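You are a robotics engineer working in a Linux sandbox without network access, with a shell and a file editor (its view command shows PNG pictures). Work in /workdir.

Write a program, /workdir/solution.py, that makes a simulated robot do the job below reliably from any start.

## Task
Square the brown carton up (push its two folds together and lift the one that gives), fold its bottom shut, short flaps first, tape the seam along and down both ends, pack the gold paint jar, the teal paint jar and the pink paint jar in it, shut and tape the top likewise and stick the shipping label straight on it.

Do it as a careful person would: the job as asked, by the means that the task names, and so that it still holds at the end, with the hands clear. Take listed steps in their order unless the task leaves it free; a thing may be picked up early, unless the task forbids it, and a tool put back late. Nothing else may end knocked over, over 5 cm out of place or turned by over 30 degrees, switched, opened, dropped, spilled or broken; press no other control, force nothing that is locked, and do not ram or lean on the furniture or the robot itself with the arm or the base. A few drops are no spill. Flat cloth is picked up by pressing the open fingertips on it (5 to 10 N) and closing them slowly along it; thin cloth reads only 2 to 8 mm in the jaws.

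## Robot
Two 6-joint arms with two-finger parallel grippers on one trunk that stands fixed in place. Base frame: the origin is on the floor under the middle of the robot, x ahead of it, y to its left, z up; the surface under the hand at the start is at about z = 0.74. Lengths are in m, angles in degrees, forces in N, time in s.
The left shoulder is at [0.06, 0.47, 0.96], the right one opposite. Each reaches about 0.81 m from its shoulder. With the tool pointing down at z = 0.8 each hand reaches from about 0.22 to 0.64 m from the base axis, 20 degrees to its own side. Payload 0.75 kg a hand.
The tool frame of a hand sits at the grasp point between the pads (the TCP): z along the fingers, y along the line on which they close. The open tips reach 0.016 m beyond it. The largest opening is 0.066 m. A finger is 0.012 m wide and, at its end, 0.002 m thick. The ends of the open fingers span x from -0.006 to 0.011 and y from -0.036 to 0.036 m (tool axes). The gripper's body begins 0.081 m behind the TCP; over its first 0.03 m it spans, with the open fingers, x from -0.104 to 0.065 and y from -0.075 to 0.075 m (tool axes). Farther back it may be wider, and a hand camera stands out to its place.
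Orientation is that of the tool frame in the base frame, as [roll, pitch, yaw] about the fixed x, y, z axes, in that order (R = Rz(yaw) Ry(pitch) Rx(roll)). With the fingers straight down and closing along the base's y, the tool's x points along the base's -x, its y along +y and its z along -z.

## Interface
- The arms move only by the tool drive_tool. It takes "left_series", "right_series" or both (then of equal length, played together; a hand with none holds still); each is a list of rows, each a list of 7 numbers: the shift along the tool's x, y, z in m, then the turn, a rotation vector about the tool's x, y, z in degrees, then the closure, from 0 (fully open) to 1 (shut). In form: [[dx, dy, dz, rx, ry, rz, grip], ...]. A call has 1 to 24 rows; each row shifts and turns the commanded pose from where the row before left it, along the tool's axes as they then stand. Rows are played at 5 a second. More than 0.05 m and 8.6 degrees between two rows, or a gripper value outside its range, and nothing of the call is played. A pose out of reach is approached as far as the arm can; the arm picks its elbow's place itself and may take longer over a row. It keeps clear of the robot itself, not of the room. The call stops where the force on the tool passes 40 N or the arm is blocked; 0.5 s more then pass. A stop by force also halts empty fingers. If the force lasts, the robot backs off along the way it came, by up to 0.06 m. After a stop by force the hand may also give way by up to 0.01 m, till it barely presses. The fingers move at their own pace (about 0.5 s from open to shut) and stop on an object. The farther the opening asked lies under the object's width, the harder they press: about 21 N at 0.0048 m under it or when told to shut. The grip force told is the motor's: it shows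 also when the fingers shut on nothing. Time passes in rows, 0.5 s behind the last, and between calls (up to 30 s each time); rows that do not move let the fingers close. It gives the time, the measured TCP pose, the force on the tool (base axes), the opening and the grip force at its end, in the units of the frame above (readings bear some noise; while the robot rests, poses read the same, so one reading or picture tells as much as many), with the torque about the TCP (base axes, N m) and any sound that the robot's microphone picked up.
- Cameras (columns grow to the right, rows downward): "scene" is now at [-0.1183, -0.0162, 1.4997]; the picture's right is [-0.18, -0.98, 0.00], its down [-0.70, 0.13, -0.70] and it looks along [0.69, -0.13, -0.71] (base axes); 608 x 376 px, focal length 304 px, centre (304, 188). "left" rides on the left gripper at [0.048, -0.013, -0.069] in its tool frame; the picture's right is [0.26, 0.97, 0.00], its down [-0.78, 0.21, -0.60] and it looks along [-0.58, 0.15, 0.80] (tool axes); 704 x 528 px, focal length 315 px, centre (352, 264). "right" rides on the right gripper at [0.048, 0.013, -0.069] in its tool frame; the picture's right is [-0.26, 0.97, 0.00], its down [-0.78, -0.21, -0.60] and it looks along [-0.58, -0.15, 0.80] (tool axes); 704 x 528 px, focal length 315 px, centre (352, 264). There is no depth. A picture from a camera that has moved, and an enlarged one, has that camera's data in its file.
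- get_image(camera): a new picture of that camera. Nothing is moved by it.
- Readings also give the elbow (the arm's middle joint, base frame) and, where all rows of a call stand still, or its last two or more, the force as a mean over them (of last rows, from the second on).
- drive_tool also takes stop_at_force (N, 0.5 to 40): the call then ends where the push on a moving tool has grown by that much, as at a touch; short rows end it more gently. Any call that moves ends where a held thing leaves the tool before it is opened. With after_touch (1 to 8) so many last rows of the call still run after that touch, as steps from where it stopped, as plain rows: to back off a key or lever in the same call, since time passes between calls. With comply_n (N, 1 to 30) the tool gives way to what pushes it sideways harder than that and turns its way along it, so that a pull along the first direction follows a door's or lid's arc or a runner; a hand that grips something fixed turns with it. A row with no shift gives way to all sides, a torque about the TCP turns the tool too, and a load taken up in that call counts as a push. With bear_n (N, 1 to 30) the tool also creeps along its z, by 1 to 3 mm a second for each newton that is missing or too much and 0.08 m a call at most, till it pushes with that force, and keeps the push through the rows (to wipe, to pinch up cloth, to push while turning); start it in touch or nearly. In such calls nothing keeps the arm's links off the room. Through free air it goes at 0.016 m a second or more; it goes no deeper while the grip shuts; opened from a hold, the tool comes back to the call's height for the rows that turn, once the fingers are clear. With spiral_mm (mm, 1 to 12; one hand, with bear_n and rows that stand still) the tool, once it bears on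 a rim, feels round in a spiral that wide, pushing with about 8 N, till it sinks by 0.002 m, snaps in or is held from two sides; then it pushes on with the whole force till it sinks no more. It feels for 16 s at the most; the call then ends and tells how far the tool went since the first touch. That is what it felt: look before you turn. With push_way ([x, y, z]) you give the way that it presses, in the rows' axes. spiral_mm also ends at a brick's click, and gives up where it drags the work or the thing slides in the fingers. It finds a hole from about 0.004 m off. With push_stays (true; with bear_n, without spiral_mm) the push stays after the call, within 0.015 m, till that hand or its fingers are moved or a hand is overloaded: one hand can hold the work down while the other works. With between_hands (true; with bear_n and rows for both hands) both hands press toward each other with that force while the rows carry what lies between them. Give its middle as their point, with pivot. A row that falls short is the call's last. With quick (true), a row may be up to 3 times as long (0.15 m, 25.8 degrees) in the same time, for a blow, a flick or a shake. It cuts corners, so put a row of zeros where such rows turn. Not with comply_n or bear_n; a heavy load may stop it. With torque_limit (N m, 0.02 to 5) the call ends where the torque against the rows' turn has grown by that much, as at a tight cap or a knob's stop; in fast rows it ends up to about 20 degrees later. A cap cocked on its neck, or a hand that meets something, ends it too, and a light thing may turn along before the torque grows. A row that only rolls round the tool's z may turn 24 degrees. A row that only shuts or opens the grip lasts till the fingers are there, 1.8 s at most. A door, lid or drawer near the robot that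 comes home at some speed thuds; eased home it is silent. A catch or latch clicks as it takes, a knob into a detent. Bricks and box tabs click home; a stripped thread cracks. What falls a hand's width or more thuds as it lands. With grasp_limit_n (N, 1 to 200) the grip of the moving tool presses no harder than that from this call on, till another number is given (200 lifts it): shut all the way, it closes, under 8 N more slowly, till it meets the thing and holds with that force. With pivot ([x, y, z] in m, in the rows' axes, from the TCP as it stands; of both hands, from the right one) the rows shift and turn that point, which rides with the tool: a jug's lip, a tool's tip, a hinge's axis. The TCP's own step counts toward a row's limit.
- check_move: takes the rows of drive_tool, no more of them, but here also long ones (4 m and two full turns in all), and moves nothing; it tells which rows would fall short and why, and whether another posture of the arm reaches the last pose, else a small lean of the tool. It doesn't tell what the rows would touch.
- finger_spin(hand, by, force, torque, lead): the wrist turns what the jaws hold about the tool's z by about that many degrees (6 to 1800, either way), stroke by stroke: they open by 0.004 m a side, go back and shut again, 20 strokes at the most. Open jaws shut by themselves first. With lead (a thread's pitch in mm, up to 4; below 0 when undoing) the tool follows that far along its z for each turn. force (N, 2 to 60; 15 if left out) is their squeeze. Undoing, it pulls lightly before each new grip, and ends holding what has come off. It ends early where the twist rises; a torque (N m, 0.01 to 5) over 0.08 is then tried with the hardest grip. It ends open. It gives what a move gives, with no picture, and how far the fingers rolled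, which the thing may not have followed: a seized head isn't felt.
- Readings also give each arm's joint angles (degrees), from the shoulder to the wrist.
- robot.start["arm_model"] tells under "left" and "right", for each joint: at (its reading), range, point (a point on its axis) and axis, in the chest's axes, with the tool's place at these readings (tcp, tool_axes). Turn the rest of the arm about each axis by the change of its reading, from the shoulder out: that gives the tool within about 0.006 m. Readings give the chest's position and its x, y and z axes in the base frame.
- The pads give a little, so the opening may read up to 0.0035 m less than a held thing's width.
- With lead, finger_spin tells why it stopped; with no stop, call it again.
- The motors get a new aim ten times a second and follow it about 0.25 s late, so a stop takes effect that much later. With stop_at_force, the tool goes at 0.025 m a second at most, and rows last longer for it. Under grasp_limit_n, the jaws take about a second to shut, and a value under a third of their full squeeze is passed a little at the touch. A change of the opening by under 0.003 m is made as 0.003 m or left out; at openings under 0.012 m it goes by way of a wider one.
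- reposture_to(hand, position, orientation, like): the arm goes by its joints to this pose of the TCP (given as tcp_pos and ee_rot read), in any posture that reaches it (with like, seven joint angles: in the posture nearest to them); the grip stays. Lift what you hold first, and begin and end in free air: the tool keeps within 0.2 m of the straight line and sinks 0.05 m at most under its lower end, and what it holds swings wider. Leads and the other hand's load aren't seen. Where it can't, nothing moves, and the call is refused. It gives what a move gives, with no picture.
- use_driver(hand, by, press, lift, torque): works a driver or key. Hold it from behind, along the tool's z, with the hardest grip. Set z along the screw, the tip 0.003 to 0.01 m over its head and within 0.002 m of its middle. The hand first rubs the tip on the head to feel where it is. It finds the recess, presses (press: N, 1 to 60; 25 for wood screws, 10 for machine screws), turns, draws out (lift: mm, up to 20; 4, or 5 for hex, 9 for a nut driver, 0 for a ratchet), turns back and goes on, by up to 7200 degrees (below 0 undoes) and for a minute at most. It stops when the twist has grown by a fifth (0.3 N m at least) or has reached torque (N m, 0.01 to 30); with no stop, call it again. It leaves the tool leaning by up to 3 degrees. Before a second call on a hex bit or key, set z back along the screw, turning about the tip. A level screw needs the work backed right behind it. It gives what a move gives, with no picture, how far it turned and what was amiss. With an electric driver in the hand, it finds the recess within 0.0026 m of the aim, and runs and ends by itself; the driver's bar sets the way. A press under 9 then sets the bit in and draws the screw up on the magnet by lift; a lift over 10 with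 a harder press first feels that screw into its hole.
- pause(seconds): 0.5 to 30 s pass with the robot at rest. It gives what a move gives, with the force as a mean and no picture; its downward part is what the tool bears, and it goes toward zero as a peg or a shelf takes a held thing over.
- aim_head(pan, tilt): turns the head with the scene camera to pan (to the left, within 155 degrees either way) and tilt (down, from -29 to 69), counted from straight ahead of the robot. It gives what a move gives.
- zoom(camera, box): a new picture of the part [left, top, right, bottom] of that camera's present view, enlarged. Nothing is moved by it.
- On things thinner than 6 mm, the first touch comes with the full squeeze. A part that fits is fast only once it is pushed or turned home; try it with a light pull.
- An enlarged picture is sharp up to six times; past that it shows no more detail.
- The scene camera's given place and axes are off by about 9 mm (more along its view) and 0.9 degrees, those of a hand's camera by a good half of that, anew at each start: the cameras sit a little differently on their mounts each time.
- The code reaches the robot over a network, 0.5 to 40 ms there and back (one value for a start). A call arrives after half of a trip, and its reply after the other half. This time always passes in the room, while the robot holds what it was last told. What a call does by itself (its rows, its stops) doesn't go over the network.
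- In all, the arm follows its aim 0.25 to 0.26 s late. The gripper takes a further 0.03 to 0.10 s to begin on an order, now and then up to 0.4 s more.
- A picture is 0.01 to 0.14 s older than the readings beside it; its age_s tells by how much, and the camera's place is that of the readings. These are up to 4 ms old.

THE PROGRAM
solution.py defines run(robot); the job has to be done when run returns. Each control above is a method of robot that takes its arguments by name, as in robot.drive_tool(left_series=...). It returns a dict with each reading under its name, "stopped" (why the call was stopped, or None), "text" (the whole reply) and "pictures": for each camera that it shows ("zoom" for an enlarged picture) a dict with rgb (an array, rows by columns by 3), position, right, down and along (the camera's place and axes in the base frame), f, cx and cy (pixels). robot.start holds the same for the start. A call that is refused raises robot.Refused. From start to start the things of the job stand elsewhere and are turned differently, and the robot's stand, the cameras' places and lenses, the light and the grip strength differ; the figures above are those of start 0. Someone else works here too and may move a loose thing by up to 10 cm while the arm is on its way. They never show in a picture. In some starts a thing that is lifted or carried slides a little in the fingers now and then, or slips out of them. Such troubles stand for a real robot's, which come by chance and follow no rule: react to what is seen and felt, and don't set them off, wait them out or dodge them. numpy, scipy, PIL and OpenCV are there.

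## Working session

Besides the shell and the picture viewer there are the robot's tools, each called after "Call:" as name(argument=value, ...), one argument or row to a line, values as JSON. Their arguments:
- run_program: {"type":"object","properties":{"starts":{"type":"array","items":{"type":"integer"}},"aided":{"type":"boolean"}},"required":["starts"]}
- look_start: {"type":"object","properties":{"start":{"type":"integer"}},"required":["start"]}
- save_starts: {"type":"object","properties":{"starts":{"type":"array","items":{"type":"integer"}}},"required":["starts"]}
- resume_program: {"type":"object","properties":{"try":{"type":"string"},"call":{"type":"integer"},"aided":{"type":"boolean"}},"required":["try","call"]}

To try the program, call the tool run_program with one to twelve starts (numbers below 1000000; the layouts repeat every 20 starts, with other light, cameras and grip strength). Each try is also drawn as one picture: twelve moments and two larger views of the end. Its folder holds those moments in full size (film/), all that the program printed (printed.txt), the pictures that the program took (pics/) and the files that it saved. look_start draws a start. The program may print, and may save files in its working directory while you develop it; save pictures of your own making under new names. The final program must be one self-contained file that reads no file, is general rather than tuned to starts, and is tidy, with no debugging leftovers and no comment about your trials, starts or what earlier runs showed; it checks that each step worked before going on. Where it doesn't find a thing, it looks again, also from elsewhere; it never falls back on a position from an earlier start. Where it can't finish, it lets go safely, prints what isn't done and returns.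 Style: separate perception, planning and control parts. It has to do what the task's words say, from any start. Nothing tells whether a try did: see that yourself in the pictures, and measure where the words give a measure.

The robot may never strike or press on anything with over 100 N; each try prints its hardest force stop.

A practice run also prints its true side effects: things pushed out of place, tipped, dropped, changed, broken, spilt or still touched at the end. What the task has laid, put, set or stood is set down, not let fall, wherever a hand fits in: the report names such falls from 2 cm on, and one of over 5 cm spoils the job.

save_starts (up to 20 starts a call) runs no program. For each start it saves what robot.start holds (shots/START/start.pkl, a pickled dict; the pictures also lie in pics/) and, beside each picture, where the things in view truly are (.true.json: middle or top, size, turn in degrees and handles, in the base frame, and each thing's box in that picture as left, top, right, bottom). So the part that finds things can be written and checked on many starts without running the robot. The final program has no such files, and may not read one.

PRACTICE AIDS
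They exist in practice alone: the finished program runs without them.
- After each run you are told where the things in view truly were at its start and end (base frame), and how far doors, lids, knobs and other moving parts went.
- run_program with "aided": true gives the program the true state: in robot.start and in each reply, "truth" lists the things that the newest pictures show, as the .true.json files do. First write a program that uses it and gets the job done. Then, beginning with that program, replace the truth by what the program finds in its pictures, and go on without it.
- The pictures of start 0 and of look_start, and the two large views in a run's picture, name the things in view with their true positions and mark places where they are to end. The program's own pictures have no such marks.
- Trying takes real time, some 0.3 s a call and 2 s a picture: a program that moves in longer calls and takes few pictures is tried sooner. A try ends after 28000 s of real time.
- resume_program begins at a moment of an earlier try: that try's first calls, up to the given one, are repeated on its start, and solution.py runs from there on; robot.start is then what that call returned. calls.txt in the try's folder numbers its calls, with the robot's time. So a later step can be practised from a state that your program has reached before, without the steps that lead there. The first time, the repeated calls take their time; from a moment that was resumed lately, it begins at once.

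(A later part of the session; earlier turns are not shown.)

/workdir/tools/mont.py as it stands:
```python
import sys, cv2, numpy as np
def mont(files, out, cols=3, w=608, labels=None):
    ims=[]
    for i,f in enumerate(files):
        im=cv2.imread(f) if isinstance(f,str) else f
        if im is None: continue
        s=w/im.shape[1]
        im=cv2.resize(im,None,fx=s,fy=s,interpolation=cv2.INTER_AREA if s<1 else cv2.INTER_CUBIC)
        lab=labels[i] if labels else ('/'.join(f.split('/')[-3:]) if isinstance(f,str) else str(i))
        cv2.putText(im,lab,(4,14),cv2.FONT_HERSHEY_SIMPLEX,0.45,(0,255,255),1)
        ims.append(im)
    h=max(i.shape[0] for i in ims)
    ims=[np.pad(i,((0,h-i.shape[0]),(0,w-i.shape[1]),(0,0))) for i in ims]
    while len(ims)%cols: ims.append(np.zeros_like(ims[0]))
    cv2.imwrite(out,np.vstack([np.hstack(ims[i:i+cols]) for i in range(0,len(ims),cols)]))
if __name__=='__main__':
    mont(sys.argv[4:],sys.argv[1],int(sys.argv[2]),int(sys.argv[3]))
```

View /tmp/ends.png

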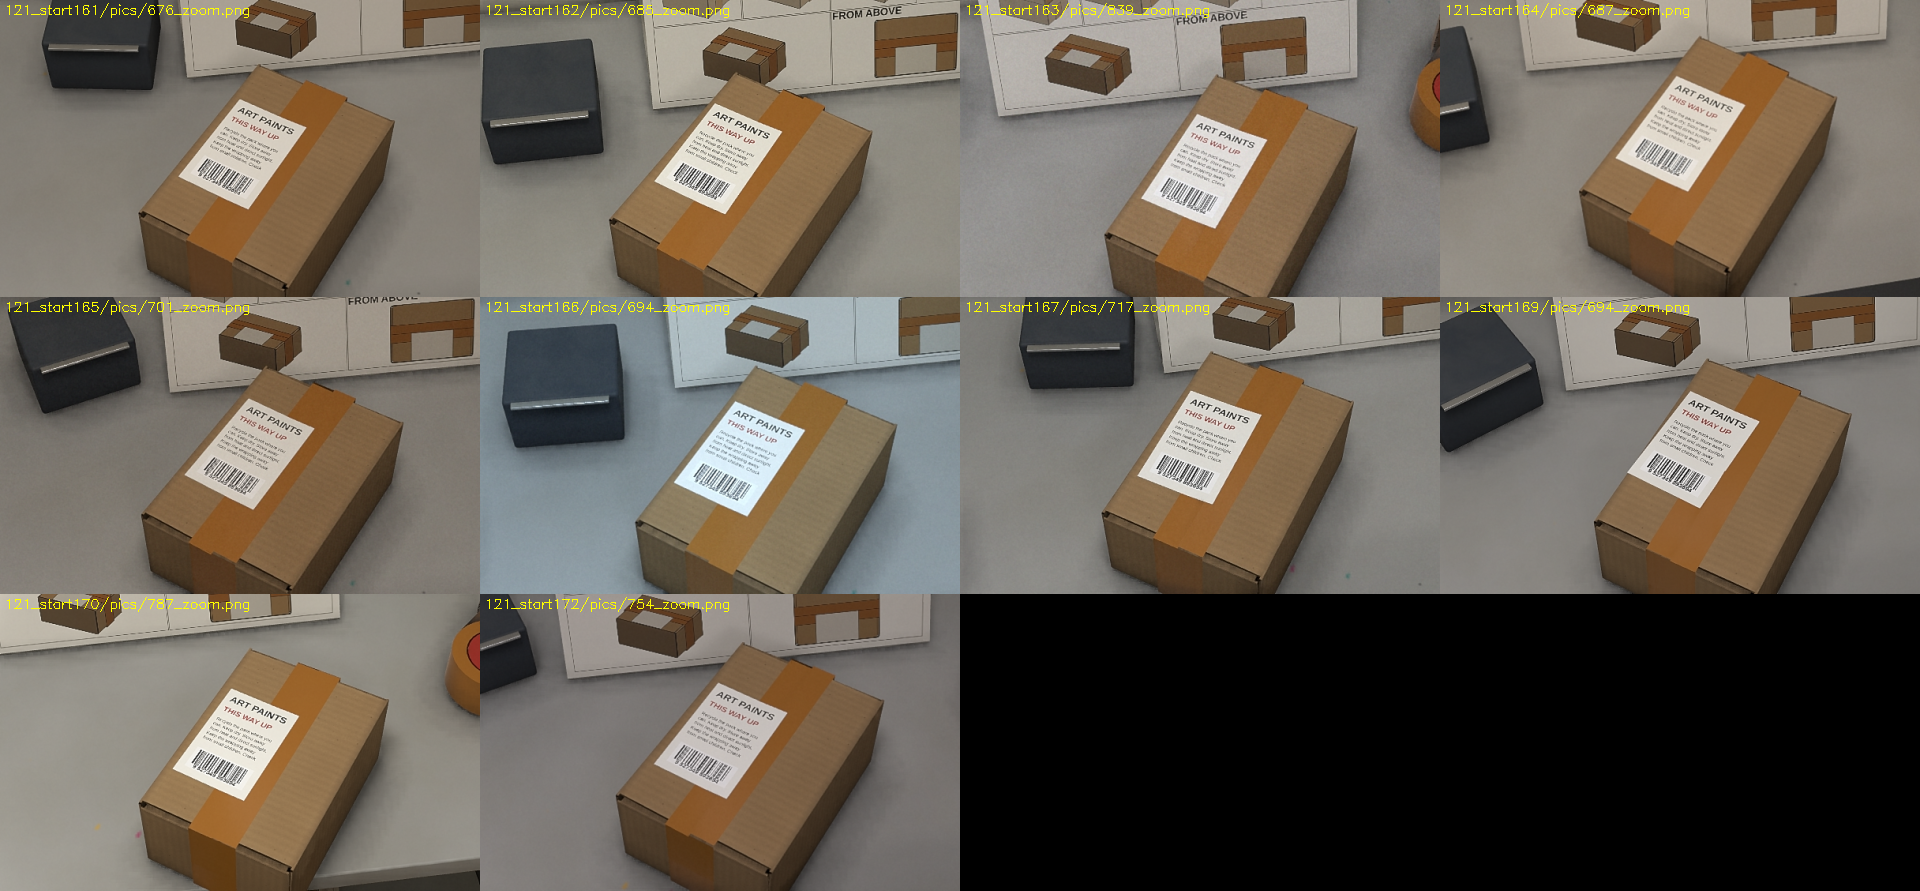

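Call:
run_program(
  starts=[173,174,175,176,177,178,179,180,181,182,183,184],
  aided=false,
)

```text
start 173: the program ran to its end; ended at 1206 s after 660 calls; force stops 0; side effects: none; picture: runs/125_start173/film.png
truly, at the start (base frame, m): brown carton middle [0.478, -0.125, 0.742], turned -90.0 degrees; gold paint jar middle [0.353, 0.177, 0.772], turned 94.0 degrees; brown carton inside top [0.436, -0.125, 0.818], turned -90.0 degrees; teal paint jar middle [0.439, 0.2, 0.772], turned -26.0 degrees; pink paint jar middle [0.432, 0.059, 0.772], turned 178.0 degrees; shipping label middle [0.62, 0.13, 0.815], turned -90.0 degrees; brown carton left bottom flap middle [0.396, -0.09, 0.748], turned to 0.0 degrees (shut 90.0, open 0.0); brown carton front bottom flap middle [0.392, -0.125, 0.742], turned to 0.0 degrees (shut 90.0, open 0.0); brown carton left wall middle [0.478, -0.09, 0.748], turned to 2.0 degrees (shut 90.0, open 0.0); brown carton back bottom flap middle [0.392, -0.275, 0.751], turned to 0.0 degrees (shut 90.0, open 0.0); brown carton back wall middle [0.478, -0.275, 0.751], turned to 178.0 degrees (shut 90.0, open 0.0); brown carton left top flap middle [0.56, -0.09, 0.748], turned to 0.0 degrees (shut 90.0, open 0.0); brown carton front top flap middle [0.564, -0.125, 0.742], turned to 0.0 degrees (shut 90.0, open 0.0); brown carton back top flap middle [0.564, -0.275, 0.751], turned to 0.0 degrees (shut 90.0, open 0.0); purple t-shirt middle [0.449, 0.353, 0.761], its own corners (two of the hem, then the upper outer ends) [[0.406, 0.345, 0.745], [0.392, 0.372, 0.742], [0.435, 0.308, 0.741], [0.392, 0.427, 0.741]], the middle of its top edge [0.488, 0.342, 0.746], 27% lying open; label feeder middle [0.646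, 0.13, 0.777], turned -90.0 degrees
truly, at the end (base frame, m): brown carton middle [0.423, -0.047, 0.79], turned -34.0 degrees; gold paint jar middle [0.403, -0.065, 0.776], turned 66.0 degrees; teal paint jar middle [0.345, -0.148, 0.775], turned 30.0 degrees; pink paint jar middle [0.379, -0.114, 0.775], turned -114.0 degrees; shipping label middle [0.389, -0.08, 0.84], turned -122.0 degrees
truly, parts that move: brown carton left bottom flap turns from 90 (shut) to 0 (open) degrees: 0 at the start, -7 to 172 on the way, 90 at the end; brown carton front bottom flap turns from 90 (shut) to 0 (open) degrees: 0 at the start, -1.4 to 90.2 on the way, 89.9 at the end; brown carton left wall turns from 90 (shut) to 0 (open) degrees: 2 at the start, 2 to 131.7 on the way, 91.6 at the end; brown carton back bottom flap turns from 90 (shut) to 0 (open) degrees: 0 at the start, -1.5 to 90.5 on the way, 89.9 at the end; brown carton back wall turns from 90 (shut) to 0 (open) degrees: 178 at the start, 48.3 to 178 on the way, 88.4 at the end; brown carton left top flap turns from 90 (shut) to 0 (open) degrees: 0 at the start, -10 to 172 on the way, 94.6 at the end; brown carton front top flap turns from 90 (shut) to 0 (open) degrees: 0 at the start, -0.7 to 90.6 on the way, 90.5 at the end; brown carton back top flap turns from 90 (shut) to 0 (open) degrees: 0 at the start, -0.6 to 90.3 on the way, 89.7 at the end
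The carton is packed, taped and labelled.

start 174: the program ran to its end; ended at 1223 s after 682 calls; force stops 0; side effects: none; picture: runs/125_start174/film.png
truly, at the start (base frame, m): brown carton middle [0.378, -0.125, 0.742], turned -90.0 degrees; gold paint jar middle [0.285, 0.065, 0.772], turned -83.0 degrees; brown carton inside top [0.336, -0.125, 0.818], turned -90.0 degrees; teal paint jar middle [0.323, 0.197, 0.772], turned 6.0 degrees; pink paint jar middle [0.405, 0.152, 0.772], turned 20.0 degrees; shipping label middle [0.52, 0.13, 0.815], turned -90.0 degrees; purple t-shirt middle [0.349, 0.353, 0.761], its own corners (two of the hem, then the upper outer ends) [[0.306, 0.345, 0.745], [0.292, 0.372, 0.742], [0.335, 0.308, 0.741], [0.292, 0.426, 0.741]], the middle of its top edge [0.388, 0.342, 0.746], 27% lying open; brown carton left bottom flap middle [0.296, -0.09, 0.748], turned to 0.0 degrees (shut 90.0, open 0.0); brown carton front bottom flap middle [0.292, -0.125, 0.742], turned to 0.0 degrees (shut 90.0, open 0.0); label feeder middle [0.546, 0.13, 0.777], turned -90.0 degrees; brown carton left wall middle [0.378, -0.09, 0.748], turned to 2.0 degrees (shut 90.0, open 0.0); brown carton back bottom flap middle [0.292, -0.275, 0.751], turned to 0.0 degrees (shut 90.0, open 0.0); brown carton left top flap middle [0.46, -0.09, 0.748], turned to 0.0 degrees (shut 90.0, open 0.0); brown carton front top flap middle [0.464, -0.125, 0.742], turned to 0.0 degrees (shut 90.0, open 0.0); brown carton back wall middle [0.378, -0.275, 0.751], turned to 178.0 degrees (shut 90.0, open 0.0); folded teal t-shirt middle [0.6, 0.371, 0.77], turned -89.0 degrees
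truly, at the end (base frame, m): brown carton middle [0.41, -0.054, 0.79], turned -39.0 degrees; teal paint jar middle [0.324, -0.149, 0.775], turned 63.0 degrees; pink paint jar middle [0.366, -0.125, 0.775], turned 82.0 degrees; shipping label middle [0.376, -0.087, 0.84], turned -127.0 degrees
truly, parts that move: brown carton left bottom flap turns from 90 (shut) to 0 (open) degrees: 0 at the start, -10 to 172 on the way, 89.7 at the end; brown carton front bottom flap turns from 90 (shut) to 0 (open) degrees: 0 at the start, 0 to 90.2 on the way, 89.9 at the end; brown carton left wall turns from 90 (shut) to 0 (open) degrees: 2 at the start, 2 to 132.7 on the way, 89.9 at the end; brown carton back bottom flap turns from 90 (shut) to 0 (open) degrees: 0 at the start, 0 to 90.5 on the way, 89.9 at the end; brown carton left top flap turns from 90 (shut) to 0 (open) degrees: 0 at the start, -7.3 to 172 on the way, 96.1 at the end; brown carton front top flap turns from 90 (shut) to 0 (open) degrees: 0 at the start, -2.2 to 90.7 on the way, 90.6 at the end; brown carton back wall turns from 90 (shut) to 0 (open) degrees: 178 at the start, 47.3 to 178 on the way, 90.1 at the end; brown carton back top flap turns from 90 (shut) to 0 (open) degrees: 0 at the start, -0.2 to 90.4 on the way, 89.9 at the end
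The carton is packed, taped and labelled.

start 175: the program ran to its end; ended at 1209 s after 669 calls; force stops 0; side effects: none; picture: runs/125_start175/film.png
truly, at the start (base frame, m): brown carton middle [0.376, -0.257, 0.742], turned -94.0 degrees; gold paint jar middle [0.358, -0.052, 0.772], turned -14.0 degrees; brown carton inside top [0.334, -0.255, 0.818], turned -94.0 degrees; teal paint jar middle [0.417, 0.106, 0.772], turned 7.0 degrees; pink paint jar middle [0.443, -0.057, 0.772], turned 130.0 degrees; shipping label middle [0.587, 0.064, 0.815], turned -83.0 degrees; purple t-shirt middle [0.399, 0.253, 0.761], its own corners (two of the hem, then the upper outer ends) [[0.356, 0.245, 0.745], [0.342, 0.272, 0.742], [0.385, 0.208, 0.741], [0.342, 0.326, 0.741]], the middle of its top edge [0.438, 0.242, 0.746], 27% lying open; brown carton left wall middle [0.378, -0.222, 0.748], turned to 2.0 degrees (shut 90.0, open 0.0); brown carton left top flap middle [0.46, -0.228, 0.748], turned to 0.0 degrees (shut 90.0, open 0.0); brown carton front top flap middle [0.462, -0.263, 0.742], turned to 0.0 degrees (shut 90.0, open 0.0); brown carton left bottom flap middle [0.296, -0.217, 0.748], turned to 0.0 degrees (shut 90.0, open 0.0); brown carton front bottom flap middle [0.29, -0.252, 0.742], turned to 0.0 degrees (shut 90.0, open 0.0); brown carton back wall middle [0.366, -0.407, 0.751], turned to 178.0 degrees (shut 90.0, open 0.0); brown carton back top flap middle [0.453, -0.412, 0.751], turned to 0.0 degrees (shut 90.0, open 0.0); label feeder middle [0.613, 0.067, 0.777], turned -83.0 degrees; brown carton back bottom flap middle [0.28, -0.402, 0.751], turned to 0.0 degrees (shut 90.0, open 0.0)
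truly, at the end (base frame, m): brown carton middle [0.43, -0.052, 0.79], turned -35.0 degrees; gold paint jar middle [0.41, -0.071, 0.776], turned 64.0 degrees; teal paint jar middle [0.349, -0.15, 0.775], turned 72.0 degrees; pink paint jar middle [0.384, -0.116, 0.775], turned -155.0 degrees; shipping label middle [0.397, -0.084, 0.84], turned -124.0 degrees
truly, parts that move: brown carton left wall turns from 90 (shut) to 0 (open) degrees: 2 at the start, 2 to 134.6 on the way, 92.2 at the end; brown carton left top flap turns from 90 (shut) to 0 (open) degrees: 0 at the start, -6.6 to 172 on the way, 95 at the end; brown carton front top flap turns from 90 (shut) to 0 (open) degrees: 0 at the start, -0.2 to 90.5 on the way, 90.4 at the end; brown carton left bottom flap turns from 90 (shut) to 0 (open) degrees: 0 at the start, -8.3 to 172 on the way, 98.3 at the end; brown carton front bottom flap turns from 90 (shut) to 0 (open) degrees: 0 at the start, 0 to 90.2 on the way, 89.9 at the end; brown carton back wall turns from 90 (shut) to 0 (open) degrees: 178 at the start, 45.4 to 178 on the way, 87.8 at the end; brown carton back top flap turns from 90 (shut) to 0 (open) degrees: 0 at the start, -0.4 to 90 on the way, 89.4 at the end; brown carton back bottom flap turns from 90 (shut) to 0 (open) degrees: 0 at the start, 0 to 90.6 on the way, 89.9 at the end
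Trying to square the carton: the carton is not square.
The carton is packed, taped and labelled.

start 176: the program ran to its end; ended at 425 s after 251 calls; force stops 0; side effects: none; picture: runs/125_start176/film.png
truly, at the start (base frame, m): brown carton middle [0.423, -0.154, 0.742], turned -86.0 degrees; gold paint jar middle [0.369, 0.005, 0.772], turned 89.0 degrees; brown carton inside top [0.381, -0.157, 0.818], turned -86.0 degrees; teal paint jar middle [0.344, 0.15, 0.772], turned 21.0 degrees; pink paint jar middle [0.433, 0.094, 0.772], turned 138.0 degrees; shipping label middle [0.628, 0.066, 0.815], turned -110.0 degrees; purple t-shirt middle [0.399, 0.303, 0.761], its own corners (two of the hem, then the upper outer ends) [[0.356, 0.295, 0.745], [0.342, 0.322, 0.742], [0.385, 0.258, 0.741], [0.342, 0.377, 0.741]], the middle of its top edge [0.438, 0.292, 0.746], 27% lying open; brown carton left bottom flap middle [0.339, -0.124, 0.748], turned to 0.0 degrees (shut 90.0, open 0.0); brown carton front bottom flap middle [0.337, -0.16, 0.742], turned to 0.0 degrees (shut 90.0, open 0.0); brown carton left wall middle [0.421, -0.119, 0.748], turned to 2.0 degrees (shut 90.0, open 0.0); brown carton back bottom flap middle [0.347, -0.309, 0.751], turned to 0.0 degrees (shut 90.0, open 0.0); brown carton back wall middle [0.433, -0.303, 0.751], turned to 178.0 degrees (shut 90.0, open 0.0); brown carton left top flap middle [0.503, -0.113, 0.748], turned to 0.0 degrees (shut 90.0, open 0.0); brown carton front top flap middle [0.509, -0.148, 0.742], turned to 0.0 degrees (shut 90.0, open 0.0); brown carton back top flap middle [0.519, -0.298, 0.751], turned to 0.0 degrees (shut 90.0, open 0.0); label feeder middle [0.653, 0.057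, 0.777], turned -110.0 degrees
truly, at the end (base frame, m): brown carton middle [0.47, -0.157, 0.742], turned -98.0 degrees; gold paint jar middle [0.344, 0.471, 0.772], turned 148.0 degrees; brown carton inside top [0.428, -0.151, 0.819], turned -98.0 degrees; teal paint jar middle [0.446, 0.483, 0.772], turned 66.0 degrees; pink paint jar middle [0.367, 0.579, 0.772], turned -157.0 degrees; shipping label middle [0.628, 0.066, 0.815], turned -110.0 degrees
truly, parts that move: brown carton left bottom flap turns from 90 (shut) to 0 (open) degrees: 0 at the start, 0 to 1.8 on the way, 1.6 at the end; brown carton front bottom flap turns from 90 (shut) to 0 (open) degrees: 0 at the start, 0 to 0.4 on the way, -0 at the end; brown carton left wall turns from 90 (shut) to 0 (open) degrees: 2 at the start, 2 to 94.9 on the way, 34.2 at the end; brown carton back bottom flap turns from 90 (shut) to 0 (open) degrees: 0 at the start, 0 to 0 on the way, 0 at the end; brown carton back wall turns from 90 (shut) to 0 (open) degrees: 178 at the start, 85.1 to 178 on the way, 145.8 at the end; brown carton left top flap turns from 90 (shut) to 0 (open) degrees: 0 at the start, 0 to 0 on the way, 0 at the end; brown carton front top flap turns from 90 (shut) to 0 (open) degrees: 0 at the start, 0 to 0.6 on the way, 0.4 at the end; brown carton back top flap turns from 90 (shut) to 0 (open) degrees: 0 at the start, 0 to 0 on the way, 0 at the end
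Trying to move the teal jar aside: the jar was moved.
Trying to stand the carton up: the carton is not in the hand.
Trying to stand the carton up: the carton is not in the hand.
Trying to stand the carton up: the carton is not in the hand.
Trying to stand the carton up: a hand could not reach its place.
Not done: stand the carton up, square the carton, fold the bottom's short flaps, shut and tape the bottom, tip the carton on its side, stand the carton on its bottom, pack the gold jar, pack the teal jar, pack the pink jar, set the carton for taping, fold the top's short flaps, shut and tape the top, stick the label on, leave the tape gun in its place.

start 177: the program ran to its end; ended at 1277 s after 734 calls; force stops 3, the hardest at 40 N; side effects: none; picture: runs/125_start177/film.png
truly, at the start (base frame, m): gold paint jar middle [0.38, 0.093, 0.772], turned -106.0 degrees; brown carton inside top [0.382, -0.116, 0.818], turned -101.0 degrees; teal paint jar middle [0.482, 0.119, 0.772], turned -28.0 degrees; pink paint jar middle [0.42, 0.202, 0.772], turned 53.0 degrees; shipping label middle [0.6, 0.162, 0.815], turned -101.0 degrees; brown carton left bottom flap middle [0.349, -0.074, 0.748], turned to 0.0 degrees (shut 90.0, open 0.0); brown carton front bottom flap middle [0.338, -0.108, 0.742], turned to 0.0 degrees (shut 90.0, open 0.0); brown carton left wall middle [0.43, -0.089, 0.748], turned to 2.0 degrees (shut 90.0, open 0.0); purple t-shirt middle [0.399, 0.403, 0.761], its own corners (two of the hem, then the upper outer ends) [[0.356, 0.395, 0.745], [0.342, 0.422, 0.742], [0.385, 0.358, 0.741], [0.342, 0.476, 0.741]], the middle of its top edge [0.438, 0.392, 0.746], 27% lying open; brown carton back bottom flap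 middle [0.31, -0.255, 0.751], turned to 0.0 degrees (shut 90.0, open 0.0); brown carton left top flap middle [0.511, -0.105, 0.748], turned to 0.0 degrees (shut 90.0, open 0.0); brown carton back wall middle [0.395, -0.271, 0.751], turned to 178.0 degrees (shut 90.0, open 0.0); label feeder middle [0.625, 0.157, 0.777], turned -101.0 degrees; brown carton front top flap middle [0.508, -0.14, 0.742], turned to 0.0 degrees (shut 90.0, open 0.0); folded teal t-shirt middle [0.65, 0.421, 0.77], turned -89.0 degrees; brown carton back top flap middle [0.48, -0.287, 0.751], turned to 0.0 degrees (shut 90.0, open 0.0)
truly, at the end (base frame, m): gold paint jar middle [0.348, 0.583, 0.772], turned -37.0 degrees; teal paint jar middle [0.451, 0.604, 0.772], turned 29.0 degrees; pink paint jar middle [0.37, 0.687, 0.772], turned 124.0 degrees; shipping label middle [0.6, 0.162, 0.815], turned -101.0 degrees
truly, parts that move: brown carton left bottom flap turns from 90 (shut) to 0 (open) degrees: 0 at the start, -9 to 172 on the way, 89.7 at the end; brown carton front bottom flap turns from 90 (shut) to 0 (open) degrees: 0 at the start, -1.3 to 90.3 on the way, 89.8 at the end; brown carton left wall turns from 90 (shut) to 0 (open) degrees: 2 at the start, 2 to 135 on the way, 88.2 at the end; brown carton back bottom flap turns from 90 (shut) to 0 (open) degrees: 0 at the start, -1.5 to 90.3 on the way, 89 at the end; brown carton left top flap turns from 90 (shut) to 0 (open) degrees: 0 at the start, 0 to 0.4 on the way, 0.4 at the end; brown carton back wall turns from 90 (shut) to 0 (open) degrees: 178 at the start, 45 to 178 on the way, 91.8 at the end; brown carton front top flap turns from 90 (shut) to 0 (open) degrees: 0 at the start, -0.4 to 2.9 on the way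, 2 at the end; brown carton back top flap turns from 90 (shut) to 0 (open) degrees: 0 at the start, -0.6 to 1.6 on the way, 1.2 at the end
Trying to open the carton: the fold that gives is not to be seen.
Trying to square the carton: the carton is not square.
Trying to square the carton: the carton is not square.
Trying to shut and tape the bottom: the tape did not stick to the near wall.
Trying to shut and tape the bottom: the tape did not stick to the near wall.
Trying to shut and tape the bottom: the tape did not stick to the far wall.
Trying to let go: a hand met something.
Trying to shut and tape the bottom: the tape did not stick to the far wall.
Trying to let go: a hand met something.
Trying to let go: a hand met something.
Not done: shut and tape the bottom, tip the carton on its side, stand the carton on its bottom, pack the gold jar, pack the teal jar, pack the pink jar, set the carton for taping, fold the top's short flaps, shut and tape the top, stick the label on, leave the tape gun in its place.

start 178: the program ran to its end; ended at 1148 s after 631 calls; force stops 0; side effects: none; picture: runs/125_start178/film.png
truly, at the start (base frame, m): brown carton middle [0.436, -0.112, 0.742], turned -100.0 degrees; gold paint jar middle [0.547, 0.131, 0.772], turned -164.0 degrees; brown carton inside top [0.394, -0.104, 0.818], turned -100.0 degrees; teal paint jar middle [0.367, 0.12, 0.772], turned -176.0 degrees; pink paint jar middle [0.457, 0.157, 0.772], turned 91.0 degrees; shipping label middle [0.659, 0.201, 0.815], turned -77.0 degrees; brown carton left bottom flap middle [0.361, -0.063, 0.748], turned to 0.0 degrees (shut 90.0, open 0.0); brown carton front bottom flap middle [0.351, -0.097, 0.742], turned to 0.0 degrees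 (shut 90.0, open 0.0); brown carton left wall middle [0.442, -0.077, 0.748], turned to 2.0 degrees (shut 90.0, open 0.0); brown carton back bottom flap middle [0.325, -0.244, 0.751], turned to 0.0 degrees (shut 90.0, open 0.0); brown carton back wall middle [0.41, -0.259, 0.751], turned to 178.0 degrees (shut 90.0, open 0.0); brown carton left top flap middle [0.523, -0.091, 0.748], turned to 0.0 degrees (shut 90.0, open 0.0); brown carton front top flap middle [0.521, -0.126, 0.742], turned to 0.0 degrees (shut 90.0, open 0.0); purple t-shirt middle [0.449, 0.403, 0.761], its own corners (two of the hem, then the upper outer ends) [[0.406, 0.395, 0.745], [0.392, 0.422, 0.742], [0.435, 0.358, 0.741], [0.392, 0.476, 0.741]], the middle of its top edge [0.488, 0.392, 0.746], 27% lying open; brown carton back top flap middle [0.495, -0.274, 0.751], turned to 0.0 degrees (shut 90.0, open 0.0); label feeder middle [0.684, 0.207, 0.777], turned -77.0 degrees
truly, at the end (base frame, m): brown carton middle [0.428, -0.041, 0.79], turned -37.0 degrees; gold paint jar middle [0.41, -0.068, 0.776], turned -18.0 degrees; teal paint jar middle [0.354, -0.145, 0.775], turned -98.0 degrees; pink paint jar middle [0.384, -0.108, 0.775], turned 159.0 degrees; shipping label middle [0.394, -0.08, 0.841], turned -127.0 degrees
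truly, parts that move: brown carton left bottom flap turns from 90 (shut) to 0 (open) degrees: 0 at the start, -8 to 172 on the way, 89.7 at the end; brown carton front bottom flap turns from 90 (shut) to 0 (open) degrees: 0 at the start, -1.5 to 90.3 on the way, 89.9 at the end; brown carton left wall turns from 90 (shut) to 0 (open) degrees: 2 at the start, 2 to 130.7 on the way, 88.2 at the end; brown carton back bottom flap turns from 90 (shut) to 0 (open) degrees: 0 at the start, -1.5 to 90.4 on the way, 89.9 at the end; brown carton back wall turns from 90 (shut) to 0 (open) degrees: 178 at the start, 49.3 to 178 on the way, 91.8 at the end; brown carton left top flap turns from 90 (shut) to 0 (open) degrees: 0 at the start, -9.2 to 172 on the way, 90 at the end; brown carton front top flap turns from 90 (shut) to 0 (open) degrees: 0 at the start, -1 to 90.3 on the way, 90.3 at the end; brown carton back top flap turns from 90 (shut) to 0 (open) degrees: 0 at the start, -1.1 to 89.7 on the way, 89.1 at the end
The carton is packed, taped and labelled.

start 179: the program ran to its end; ended at 1255 s after 692 calls; force stops 0; side effects: none; picture: runs/125_start179/film.png
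truly, at the start (base frame, m): brown carton middle [0.411, -0.256, 0.742], turned -92.0 degrees; gold paint jar middle [0.484, 0.01, 0.772], turned 166.0 degrees; brown carton inside top [0.369, -0.254, 0.818], turned -92.0 degrees; teal paint jar middle [0.323, 0.04, 0.772], turned -159.0 degrees; pink paint jar middle [0.318, -0.069, 0.772], turned -52.0 degrees; shipping label middle [0.612, 0.053, 0.815], turned -103.0 degrees; brown carton left wall middle [0.413, -0.221, 0.748], turned to 2.0 degrees (shut 90.0, open 0.0); brown carton left bottom flap middle [0.33, -0.218, 0.748], turned to 0.0 degrees (shut 90.0, open 0.0); brown carton front bottom flap middle [0.325, -0.253, 0.742], turned to 0.0 degrees (shut 90.0, open 0.0); brown carton left top flap middle [0.495, -0.224, 0.748], turned to 0.0 degrees (shut 90.0, open 0.0); purple t-shirt middle [0.399, 0.253, 0.761], its own corners (two of the hem, then the upper outer ends) [[0.356, 0.245, 0.745], [0.342, 0.272, 0.742], [0.385, 0.208, 0.741], [0.342, 0.326, 0.741]], the middle of its top edge [0.438, 0.242, 0.746], 27% lying open; brown carton front top flap middle [0.498, -0.259, 0.742], turned to 0.0 degrees (shut 90.0, open 0.0); brown carton back wall middle [0.406, -0.406, 0.751], turned to 178.0 degrees (shut 90.0, open 0.0); brown carton back bottom flap middle [0.319, -0.402, 0.751], turned to 0.0 degrees (shut 90.0, open 0.0); brown carton back top flap middle [0.492, -0.409, 0.751], turned to 0.0 degrees (shut 90.0, open 0.0); carton leaflet middle [0.668, -0.263, 0.873], turned -90.0 degrees
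truly, at the end (base frame, m): brown carton middle [0.428, -0.046, 0.79], turned -31.0 degrees; gold paint jar middle [0.41, -0.071, 0.776], turned -120.0 degrees; teal paint jar middle [0.356, -0.151, 0.775], turned -86.0 degrees; pink paint jar middle [0.392, -0.115, 0.775], turned 32.0 degrees; shipping label middle [0.401, -0.082, 0.84], turned -120.0 degrees
truly, parts that move: brown carton left wall turns from 90 (shut) to 0 (open) degrees: 2 at the start, 2 to 135 on the way, 91.3 at the end; brown carton left bottom flap turns from 90 (shut) to 0 (open) degrees: 0 at the start, -7.2 to 172 on the way, 98.1 at the end; brown carton front bottom flap turns from 90 (shut) to 0 (open) degrees: 0 at the start, 0 to 90.8 on the way, 89.9 at the end; brown carton left top flap turns from 90 (shut) to 0 (open) degrees: 0 at the start, -6.4 to 172 on the way, 91.4 at the end; brown carton front top flap turns from 90 (shut) to 0 (open) degrees: 0 at the start, -0.8 to 90.5 on the way, 90.4 at the end; brown carton back wall turns from 90 (shut) to 0 (open) degrees: 178 at the start, 45 to 178 on the way, 88.7 at the end; brown carton back bottom flap turns from 90 (shut) to 0 (open) degrees: 0 at the start, 0 to 90.8 on the way, 89.9 at the end; brown carton back top flap turns from 90 (shut) to 0 (open) degrees: 0 at the start, -0.6 to 90.4 on the way, 89.7 at the end
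Trying to stand the carton up: the carton is not in the hand.
Trying to square the carton: the carton is not square.
The carton is packed, taped and labelled.

start 180: the program ran to its end; ended at 1440 s after 781 calls; force stops 1, the hardest at 40 N; side effects: none; picture: runs/125_start180/film.png
truly, at the start (base frame, m): brown carton middle [0.302, -0.197, 0.742], turned -87.0 degrees; gold paint jar middle [0.435, 0.032, 0.772], turned -5.0 degrees; brown carton inside top [0.26, -0.199, 0.818], turned -87.0 degrees; teal paint jar middle [0.349, 0.06, 0.772], turned 4.0 degrees; pink paint jar middle [0.36, -0.034, 0.772], turned -32.0 degrees; shipping label middle [0.536, 0.032, 0.815], turned -88.0 degrees; brown carton back top flap middle [0.396, -0.342, 0.751], turned to 0.0 degrees (shut 90.0, open 0.0); purple t-shirt middle [0.349, 0.253, 0.761], its own corners (two of the hem, then the upper outer ends) [[0.306, 0.245, 0.745], [0.292, 0.272, 0.742], [0.335, 0.208, 0.741], [0.292, 0.326, 0.741]], the middle of its top edge [0.388, 0.242, 0.746], 27% lying open; brown carton back wall middle [0.309, -0.346, 0.751], turned to 178.0 degrees (shut 90.0, open 0.0); carton leaflet middle [0.637, -0.276, 0.873], turned -94.0 degrees; brown carton front top flap middle [0.388, -0.192, 0.742], turned to 0.0 degrees (shut 90.0, open 0.0); brown carton left top flap middle [0.382, -0.157, 0.748], turned to 0.0 degrees (shut 90.0, open 0.0); label feeder middle [0.562, 0.032, 0.777], turned -88.0 degrees; brown carton back bottom flap middle [0.223, -0.351, 0.751], turned to 0.0 degrees (shut 90.0, open 0.0); brown carton left wall middle [0.3, -0.162, 0.748], turned to 2.0 degrees (shut 90.0, open 0.0); brown carton left bottom flap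 middle [0.217, -0.166, 0.748], turned to 0.0 degrees (shut 90.0, open 0.0)
truly, at the end (base frame, m): brown carton middle [0.405, -0.054, 0.79], turned -41.0 degrees; gold paint jar middle [0.386, -0.072, 0.775], turned 42.0 degrees; teal paint jar middle [0.322, -0.151, 0.775], turned 75.0 degrees; pink paint jar middle [0.356, -0.115, 0.776], turned 45.0 degrees; shipping label middle [0.374, -0.085, 0.84], turned -132.0 degrees
truly, parts that move: brown carton back top flap turns from 90 (shut) to 0 (open) degrees: 0 at the start, -2.1 to 91.2 on the way, 90.6 at the end; brown carton back wall turns from 90 (shut) to 0 (open) degrees: 178 at the start, 46.8 to 178 on the way, 90.4 at the end; brown carton front top flap turns from 90 (shut) to 0 (open) degrees: 0 at the start, -0.4 to 91.1 on the way, 91 at the end; brown carton left top flap turns from 90 (shut) to 0 (open) degrees: 0 at the start, -6.6 to 172 on the way, 102.8 at the end; brown carton back bottom flap turns from 90 (shut) to 0 (open) degrees: 0 at the start, -1.2 to 91.1 on the way, 90 at the end; brown carton left wall turns from 90 (shut) to 0 (open) degrees: 2 at the start, 2 to 133.2 on the way, 89.6 at the end; brown carton left bottom flap turns from 90 (shut) to 0 (open) degrees: 0 at the start, -7.2 to 171.7 on the way, 97.9 at the end; light switch rocker turns from -7 (shut) to 7 (open) degrees: 7 at the start, 7 to 7 on the way, 7 at the end
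Trying to shut and tape the bottom: the tape did not stick to the far wall.
Trying to shut and tape the bottom: the tape did not stick to the far wall.
Trying to tip the carton on its side: a hand met something.
The carton is packed, taped and labelled.

start 181: the program ran to its end; ended at 1157 s after 639 calls; force stops 0; side effects: none; picture: runs/125_start181/film.png
truly, at the start (base frame, m): gold paint jar middle [0.353, 0.092, 0.772], turned 133.0 degrees; brown carton inside top [0.369, -0.216, 0.818], turned -99.0 degrees; teal paint jar middle [0.503, 0.153, 0.772], turned 133.0 degrees; pink paint jar middle [0.468, -0.009, 0.772], turned -176.0 degrees; shipping label middle [0.622, 0.057, 0.815], turned -99.0 degrees; brown carton left bottom flap middle [0.335, -0.175, 0.748], turned to 0.0 degrees (shut 90.0, open 0.0); brown carton front bottom flap middle [0.325, -0.209, 0.742], turned to 0.0 degrees (shut 90.0, open 0.0); brown carton left wall middle [0.416, -0.189, 0.748], turned to 2.0 degrees (shut 90.0, open 0.0); brown carton back bottom flap middle [0.3, -0.357, 0.751], turned to 0.0 degrees (shut 90.0, open 0.0); brown carton back wall middle [0.386, -0.371, 0.751], turned to 178.0 degrees (shut 90.0, open 0.0); brown carton left top flap middle [0.497, -0.202, 0.748], turned to 0.0 degrees (shut 90.0, open 0.0); brown carton front top flap middle [0.495, -0.237, 0.742], turned to 0.0 degrees (shut 90.0, open 0.0); brown carton back top flap middle [0.471, -0.385, 0.751], turned to 0.0 degrees (shut 90.0, open 0.0); carton leaflet middle [0.697, -0.25, 0.873], turned -90.0 degrees; purple t-shirt middle [0.399, 0.303, 0.761], its own corners (two of the hem, then the upper outer ends) [[0.356, 0.295, 0.745], [0.342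, 0.322, 0.742], [0.385, 0.258, 0.741], [0.342, 0.377, 0.741]], the middle of its top edge [0.438, 0.292, 0.746], 27% lying open
truly, at the end (base frame, m): brown carton middle [0.432, -0.041, 0.79], turned -36.0 degrees; gold paint jar middle [0.409, -0.059, 0.775], turned -74.0 degrees; teal paint jar middle [0.345, -0.135, 0.776], turned -178.0 degrees; pink paint jar middle [0.384, -0.101, 0.775], turned -103.0 degrees; shipping label middle [0.403, -0.076, 0.84], turned -126.0 degrees
truly, parts that move: brown carton left bottom flap turns from 90 (shut) to 0 (open) degrees: 0 at the start, -9.1 to 172 on the way, 98.6 at the end; brown carton front bottom flap turns from 90 (shut) to 0 (open) degrees: 0 at the start, 0 to 90.8 on the way, 89.9 at the end; brown carton left wall turns from 90 (shut) to 0 (open) degrees: 2 at the start, 2 to 130.8 on the way, 91.5 at the end; brown carton back bottom flap turns from 90 (shut) to 0 (open) degrees: 0 at the start, 0 to 90.5 on the way, 89.9 at the end; brown carton back wall turns from 90 (shut) to 0 (open) degrees: 178 at the start, 49.2 to 178 on the way, 88.5 at the end; brown carton left top flap turns from 90 (shut) to 0 (open) degrees: 0 at the start, -6.9 to 170.6 on the way, 101.2 at the end; brown carton front top flap turns from 90 (shut) to 0 (open) degrees: 0 at the start, -0.5 to 90.8 on the way, 90.7 at the end; brown carton back top flap turns from 90 (shut) to 0 (open) degrees: 0 at the start, -0.4 to 90.7 on the way, 90 at the end
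The carton is packed, taped and labelled.

start 182: the program ran to its end; ended at 1218 s after 661 calls; force stops 0; side effects: none; picture: runs/125_start182/film.png
truly, at the start (base frame, m): brown carton middle [0.378, -0.175, 0.742], turned -90.0 degrees; gold paint jar middle [0.423, 0.154, 0.772], turned 150.0 degrees; brown carton inside top [0.336, -0.175, 0.818], turned -90.0 degrees; teal paint jar middle [0.307, 0.054, 0.772], turned 155.0 degrees; pink paint jar middle [0.405, -0.013, 0.772], turned -124.0 degrees; shipping label middle [0.52, 0.08, 0.815], turned -90.0 degrees; brown carton left bottom flap middle [0.296, -0.14, 0.748], turned to 0.0 degrees (shut 90.0, open 0.0); brown carton front bottom flap middle [0.292, -0.175, 0.742], turned to 0.0 degrees (shut 90.0, open 0.0); brown carton left wall middle [0.378, -0.14, 0.748], turned to 2.0 degrees (shut 90.0, open 0.0); brown carton back bottom flap middle [0.292, -0.325, 0.751], turned to 0.0 degrees (shut 90.0, open 0.0); brown carton left top flap middle [0.46, -0.14, 0.748], turned to 0.0 degrees (shut 90.0, open 0.0); brown carton back wall middle [0.378, -0.325, 0.751], turned to 178.0 degrees (shut 90.0, open 0.0); brown carton front top flap middle [0.464, -0.175, 0.742], turned to 0.0 degrees (shut 90.0, open 0.0); purple t-shirt middle [0.349, 0.303, 0.761], its own corners (two of the hem, then the upper outer ends) [[0.306, 0.295, 0.745], [0.292, 0.322, 0.742], [0.335, 0.258, 0.741], [0.292, 0.376, 0.741]], the middle of its top edge [0.388, 0.292, 0.746], 27% lying open; brown carton back top flap middle [0.464, -0.325, 0.751], turned to 0.0 degrees (shut 90.0, open 0.0); label feeder middle [0.546, 0.08, 0.777], turned -90.0 degrees
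truly, at the end (base frame, m): brown carton middle [0.405, -0.064, 0.79], turned -41.0 degrees; gold paint jar middle [0.387, -0.086, 0.776], turned -101.0 degrees; teal paint jar middle [0.319, -0.158, 0.775], turned -127.0 degrees; pink paint jar middle [0.355, -0.124, 0.775], turned -132.0 degrees; shipping label middle [0.377, -0.099, 0.84], turned -130.0 degrees
truly, parts that move: brown carton left bottom flap turns from 90 (shut) to 0 (open) degrees: 0 at the start, -9 to 172 on the way, 98.3 at the end; brown carton front bottom flap turns from 90 (shut) to 0 (open) degrees: 0 at the start, 0 to 90.9 on the way, 90 at the end; brown carton left wall turns from 90 (shut) to 0 (open) degrees: 2 at the start, 2 to 132.4 on the way, 88.8 at the end; brown carton back bottom flap turns from 90 (shut) to 0 (open) degrees: 0 at the start, 0 to 90.9 on the way, 90 at the end; brown carton left top flap turns from 90 (shut) to 0 (open) degrees: 0 at the start, -8.2 to 172 on the way, 90 at the end; brown carton back wall turns from 90 (shut) to 0 (open) degrees: 178 at the start, 47.6 to 178 on the way, 91.2 at the end; brown carton front top flap turns from 90 (shut) to 0 (open) degrees: 0 at the start, -0.7 to 90.3 on the way, 90.3 at the end; brown carton back top flap turns from 90 (shut) to 0 (open) degrees: 0 at the start, -1.5 to 90.3 on the way, 89.6 at the end
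The carton is packed, taped and labelled.

start 183: the program ran to its end; ended at 1222 s after 684 calls; force stops 0; side effects: none; picture: runs/125_start183/film.png
truly, at the start (base frame, m): brown carton middle [0.384, -0.034, 0.742], turned -114.0 degrees; gold paint jar middle [0.442, 0.161, 0.772], turned 173.0 degrees; brown carton inside top [0.345, -0.017, 0.818], turned -114.0 degrees; teal paint jar middle [0.394, 0.262, 0.772], turned -50.0 degrees; pink paint jar middle [0.309, 0.227, 0.772], turned 51.0 degrees; shipping label middle [0.557, 0.248, 0.815], turned -104.0 degrees; brown carton front bottom flap middle [0.305, 0.001, 0.742], turned to 0.0 degrees (shut 90.0, open 0.0); brown carton left bottom flap middle [0.323, 0.032, 0.748], turned to 0.0 degrees (shut 90.0, open 0.0); brown carton back bottom flap middle [0.244, -0.135, 0.751], turned to 0.0 degrees (shut 90.0, open 0.0); brown carton left wall middle [0.398, -0.002, 0.748], turned to 2.0 degrees (shut 90.0, open 0.0); brown carton back wall middle [0.323, -0.171, 0.751], turned to 178.0 degrees (shut 90.0, open 0.0); purple t-shirt middle [0.349, 0.453, 0.761], its own corners (two of the hem, then the upper outer ends) [[0.306, 0.445, 0.745], [0.292, 0.472, 0.742], [0.335, 0.408, 0.741], [0.292, 0.526, 0.741]], the middle of its top edge [0.388, 0.442, 0.746], 27% lying open; label feeder middle [0.582, 0.242, 0.777], turned -104.0 degrees; brown carton left top flap middle [0.473, -0.035, 0.748], turned to 0.0 degrees (shut 90.0, open 0.0); brown carton front top flap middle [0.463, -0.069, 0.742], turned to 0.0 degrees (shut 90.0, open 0.0); brown carton back top flap middle [0.402, -0.206, 0.751], turned to 0.0 degrees (shut 90.0, open 0.0)
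truly, at the end (base frame, m): brown carton middle [0.388, -0.069, 0.79], turned -36.0 degrees; gold paint jar middle [0.363, -0.09, 0.776], turned -26.0 degrees; teal paint jar middle [0.304, -0.165, 0.775], turned 10.0 degrees; pink paint jar middle [0.342, -0.135, 0.775], turned 115.0 degrees; shipping label middle [0.357, -0.106, 0.842], turned -125.0 degrees
truly, parts that move: brown carton front bottom flap turns from 90 (shut) to 0 (open) degrees: 0 at the start, 0 to 91 on the way, 89.9 at the end; brown carton left bottom flap turns from 90 (shut) to 0 (open) degrees: 0 at the start, -7.5 to 172 on the way, 98 at the end; brown carton back bottom flap turns from 90 (shut) to 0 (open) degrees: 0 at the start, -1.1 to 91 on the way, 89.9 at the end; brown carton left wall turns from 90 (shut) to 0 (open) degrees: 2 at the start, 2 to 133.2 on the way, 90.1 at the end; brown carton back wall turns from 90 (shut) to 0 (open) degrees: 178 at the start, 46.8 to 178 on the way, 89.9 at the end; brown carton left top flap turns from 90 (shut) to 0 (open) degrees: 0 at the start, -8.6 to 172 on the way, 93.1 at the end; brown carton front top flap turns from 90 (shut) to 0 (open) degrees: 0 at the start, -1.4 to 90.5 on the way, 90.5 at the end; brown carton back top flap turns from 90 (shut) to 0 (open) degrees: 0 at the start, -0.2 to 90.4 on the way, 89.9 at the end
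The carton is packed, taped and labelled.

start 184: the program ran to its end; ended at 1226 s after 673 calls; force stops 0; side effects: none; picture: runs/125_start184/film.png
truly, at the start (base frame, m): brown carton middle [0.328, -0.14, 0.742], turned -77.0 degrees; gold paint jar middle [0.354, 0.198, 0.772], turned 76.0 degrees; brown carton inside top [0.287, -0.15, 0.818], turned -77.0 degrees; teal paint jar middle [0.25, 0.099, 0.772], turned -153.0 degrees; pink paint jar middle [0.356, 0.043, 0.772], turned -96.0 degrees; shipping label middle [0.473, 0.154, 0.815], turned -84.0 degrees; brown carton left wall middle [0.32, -0.106, 0.748], turned to 2.0 degrees (shut 90.0, open 0.0); label feeder middle [0.499, 0.157, 0.777], turned -84.0 degrees; brown carton left top flap middle [0.401, -0.088, 0.748], turned to 0.0 degrees (shut 90.0, open 0.0); brown carton left bottom flap middle [0.24, -0.124, 0.748], turned to 0.0 degrees (shut 90.0, open 0.0); brown carton front top flap middle [0.412, -0.121, 0.742], turned to 0.0 degrees (shut 90.0, open 0.0); brown carton front bottom flap middle [0.244, -0.159, 0.742], turned to 0.0 degrees (shut 90.0, open 0.0); brown carton back wall middle [0.361, -0.287, 0.751], turned to 178.0 degrees (shut 90.0, open 0.0); brown carton back top flap middle [0.445, -0.268, 0.751], turned to 0.0 degrees (shut 90.0, open 0.0); brown carton back bottom flap middle [0.276, -0.305, 0.751], turned to 0.0 degrees (shut 90.0, open 0.0); purple t-shirt middle [0.349, 0.353, 0.761], its own corners (two of the hem, then the upper outer ends) [[0.306, 0.345, 0.745], [0.292, 0.372, 0.742], [0.335, 0.308, 0.741], [0.292, 0.426, 0.741]], the middle of its top edge [0.388, 0.342, 0.746], 27% lying open
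truly, at the end (base frame, m): brown carton middle [0.397, -0.065, 0.79], turned -41.0 degrees; gold paint jar middle [0.377, -0.082, 0.776], turned -106.0 degrees; teal paint jar middle [0.31, -0.157, 0.775], turned -113.0 degrees; pink paint jar middle [0.347, -0.127, 0.775], turned -26.0 degrees; shipping label middle [0.367, -0.098, 0.84], turned -132.0 degrees
truly, parts that move: brown carton left wall turns from 90 (shut) to 0 (open) degrees: 2 at the start, 2 to 127.8 on the way, 90.5 at the end; brown carton left top flap turns from 90 (shut) to 0 (open) degrees: 0 at the start, -7.8 to 172 on the way, 102.8 at the end; brown carton left bottom flap turns from 90 (shut) to 0 (open) degrees: 0 at the start, -6.5 to 172 on the way, 90.7 at the end; brown carton front top flap turns from 90 (shut) to 0 (open) degrees: 0 at the start, -1.4 to 90.9 on the way, 90.9 at the end; brown carton front bottom flap turns from 90 (shut) to 0 (open) degrees: 0 at the start, -1.5 to 90.6 on the way, 89.9 at the end; brown carton back wall turns from 90 (shut) to 0 (open) degrees: 178 at the start, 52.2 to 178 on the way, 89.5 at the end; brown carton back top flap turns from 90 (shut) to 0 (open) degrees: 0 at the start, -0.1 to 91 on the way, 90.3 at the end; brown carton back bottom flap turns from 90 (shut) to 0 (open) degrees: 0 at the start, -1.5 to 90.6 on the way, 89.9 at the end
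The carton is packed, taped and labelled.
```

```bash
cd /workdir; cp solution.py /tmp/final_125.py; rm -rf /tmp/src_125; cp -r src /tmp/src_125
```

```text
(no output)
```

```bash
cd /workdir; python3 tools/mont.py /tmp/m176.png 4 440 $(ls runs/125_start176/pics/*.png | tail -12) runs/125_start176/film/0[6-9]*.png; tail -135 runs/125_start176/calls.txt | awk '{printf "%s %s %s; ", $1,$2,substr($4,1,3)}'; ls runs/125_start177/pics/*.png | xargs -n1 basename | tr '\n' ' '; python3 tools/mont.py /tmp/m177.png 6 320 $(ls runs/125_start177/pics/*.png | tail -42)
```

```text
117 193.9 dri; 118 194.7 dri; 119 196.0 dri; 120 196.8 dri; 121 197.5 dri; 122 198.2 dri; 123 199.0 dri; 124 199.7 dri; 125 200.5 dri; 126 201.2 dri; 127 202.0 dri; 128 202.7 dri; 129 203.5 dri; 130 204.2 dri; 131 205.0 dri; 132 207.5 dri; 133 210.1 dri; 134 212.7 dri; 135 215.2 dri; 136 216.7 dri; 137 217.9 dri; 138 219.0 dri; 139 220.0 dri; 140 220.7 dri; 141 221.5 dri; 142 222.2 dri; 143 224.2 dri; 144 228.9 dri; 145 232.1 dri; 146 237.5 dri; 147 238.4 dri; 148 242.4 dri; 149 243.7 dri; 150 249.1 dri; 151 250.5 dri; 152 251.3 rep; 153 252.1 rep; 154 253.1 aim; 155 253.2 zoo; 156 254.6 aim; 157 254.7 zoo; 158 260.3 dri; 159 261.6 dri; 160 262.6 aim; 161 262.7 zoo; 162 267.3 dri; 163 271.6 dri; 164 272.4 rep; 165 273.5 aim; 166 273.5 zoo; 167 280.5 dri; 168 285.8 dri; 169 290.0 dri; 170 291.5 dri; 171 292.4 dri; 172 293.4 aim; 173 293.5 zoo; 174 295.3 dri; 175 296.5 dri; 176 299.9 dri; 177 301.4 dri; 178 302.6 dri; 179 304.3 dri; 180 309.7 dri; 181 311.8 dri; 182 312.6 rep; 183 313.8 aim; 184 313.8 zoo; 185 321.0 dri; 186 324.5 dri; 187 326.3 dri; 188 327.0 dri; 189 328.1 aim; 190 328.1 zoo; 191 329.3 dri; 192 330.3 dri; 193 331.0 dri; 194 331.8 dri; 195 333.1 dri; 196 333.8 dri; 197 334.6 dri; 198 337.7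 dri; 199 339.4 dri; 200 340.6 dri; 201 342.3 dri; 202 347.8 dri; 203 349.9 dri; 204 350.7 rep; 205 351.9 aim; 206 351.9 zoo; 207 359.0 dri; 208 362.7 dri; 209 364.5 dri; 210 365.2 dri; 211 366.2 aim; 212 366.3 zoo; 213 367.1 dri; 214 368.0 dri; 215 368.8 dri; 216 369.6 dri; 217 370.3 dri; 218 371.1 dri; 219 371.8 dri; 220 372.6 dri; 221 373.3 dri; 222 374.1 dri; 223 374.9 dri; 224 375.7 dri; 225 378.6 dri; 226 380.4 dri; 227 382.1 dri; 228 383.8 dri; 229 389.2 dri; 230 391.3 dri; 231 392.1 rep; 232 393.3 aim; 233 393.3 zoo; 234 400.7 dri; 235 404.4 dri; 236 406.0 dri; 237 406.7 dri; 238 407.8 aim; 239 407.8 zoo; 240 408.6 dri; 241 409.4 dri; 242 410.1 dri; 243 410.9 dri; 244 411.6 dri; 245 412.4 dri; 246 413.1 dri; 247 414.3 dri; 248 416.0 dri; 249 421.4 dri; 250 424.5 dri; 251 425.3 rep; 000_left.png 000_right.png 000_scene.png 006_scene.png 008_scene.png 010_scene.png 012_scene.png 014_scene.png 016_scene.png 018_zoom.png 020_zoom.png 022_zoom.png 027_left.png 038_zoom.png 043_left.png 054_zoom.png 058_left.png 068_zoom.png 071_zoom.png 076_zoom.png 111_zoom.png 118_zoom.png 242_zoom.png 247_zoom.png 293_zoom.png 295_zoom.png 302_zoom.png 317_zoom.png 319_zoom.png 324_zoom.png 335_zoom.png 337_zoom.png 342_zoom.png 353_zoom.png 355_zoom.png 361_zoom.png 372_zoom.png 374_zoom.png 380_zoom.png 384_zoom.png 395_zoom.png 400_zoom.png 409_zoom.png 411_zoom.png 416_zoom.png 426_zoom.png 429_zoom.png 438_zoom.png 468_zoom.png 510_zoom.png 512_zoom.png 518_zoom.png 526_zoom.png 528_zoom.png 533_zoom.png 543_zoom.png 546_zoom.png 556_zoom.png 583_zoom.png 626_zoom.png 628_zoom.png 630_zoom.png 636_zoom.png 644_zoom.png 646_zoom.png 652_zoom.png 661_zoom.png 664_zoom.png 709_zoom.png 715_zoom.png 724_zoom.png 726_scene.png 728_zoom.png 733_zoom.png 742_zoom.png 745_zoom.png 
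```

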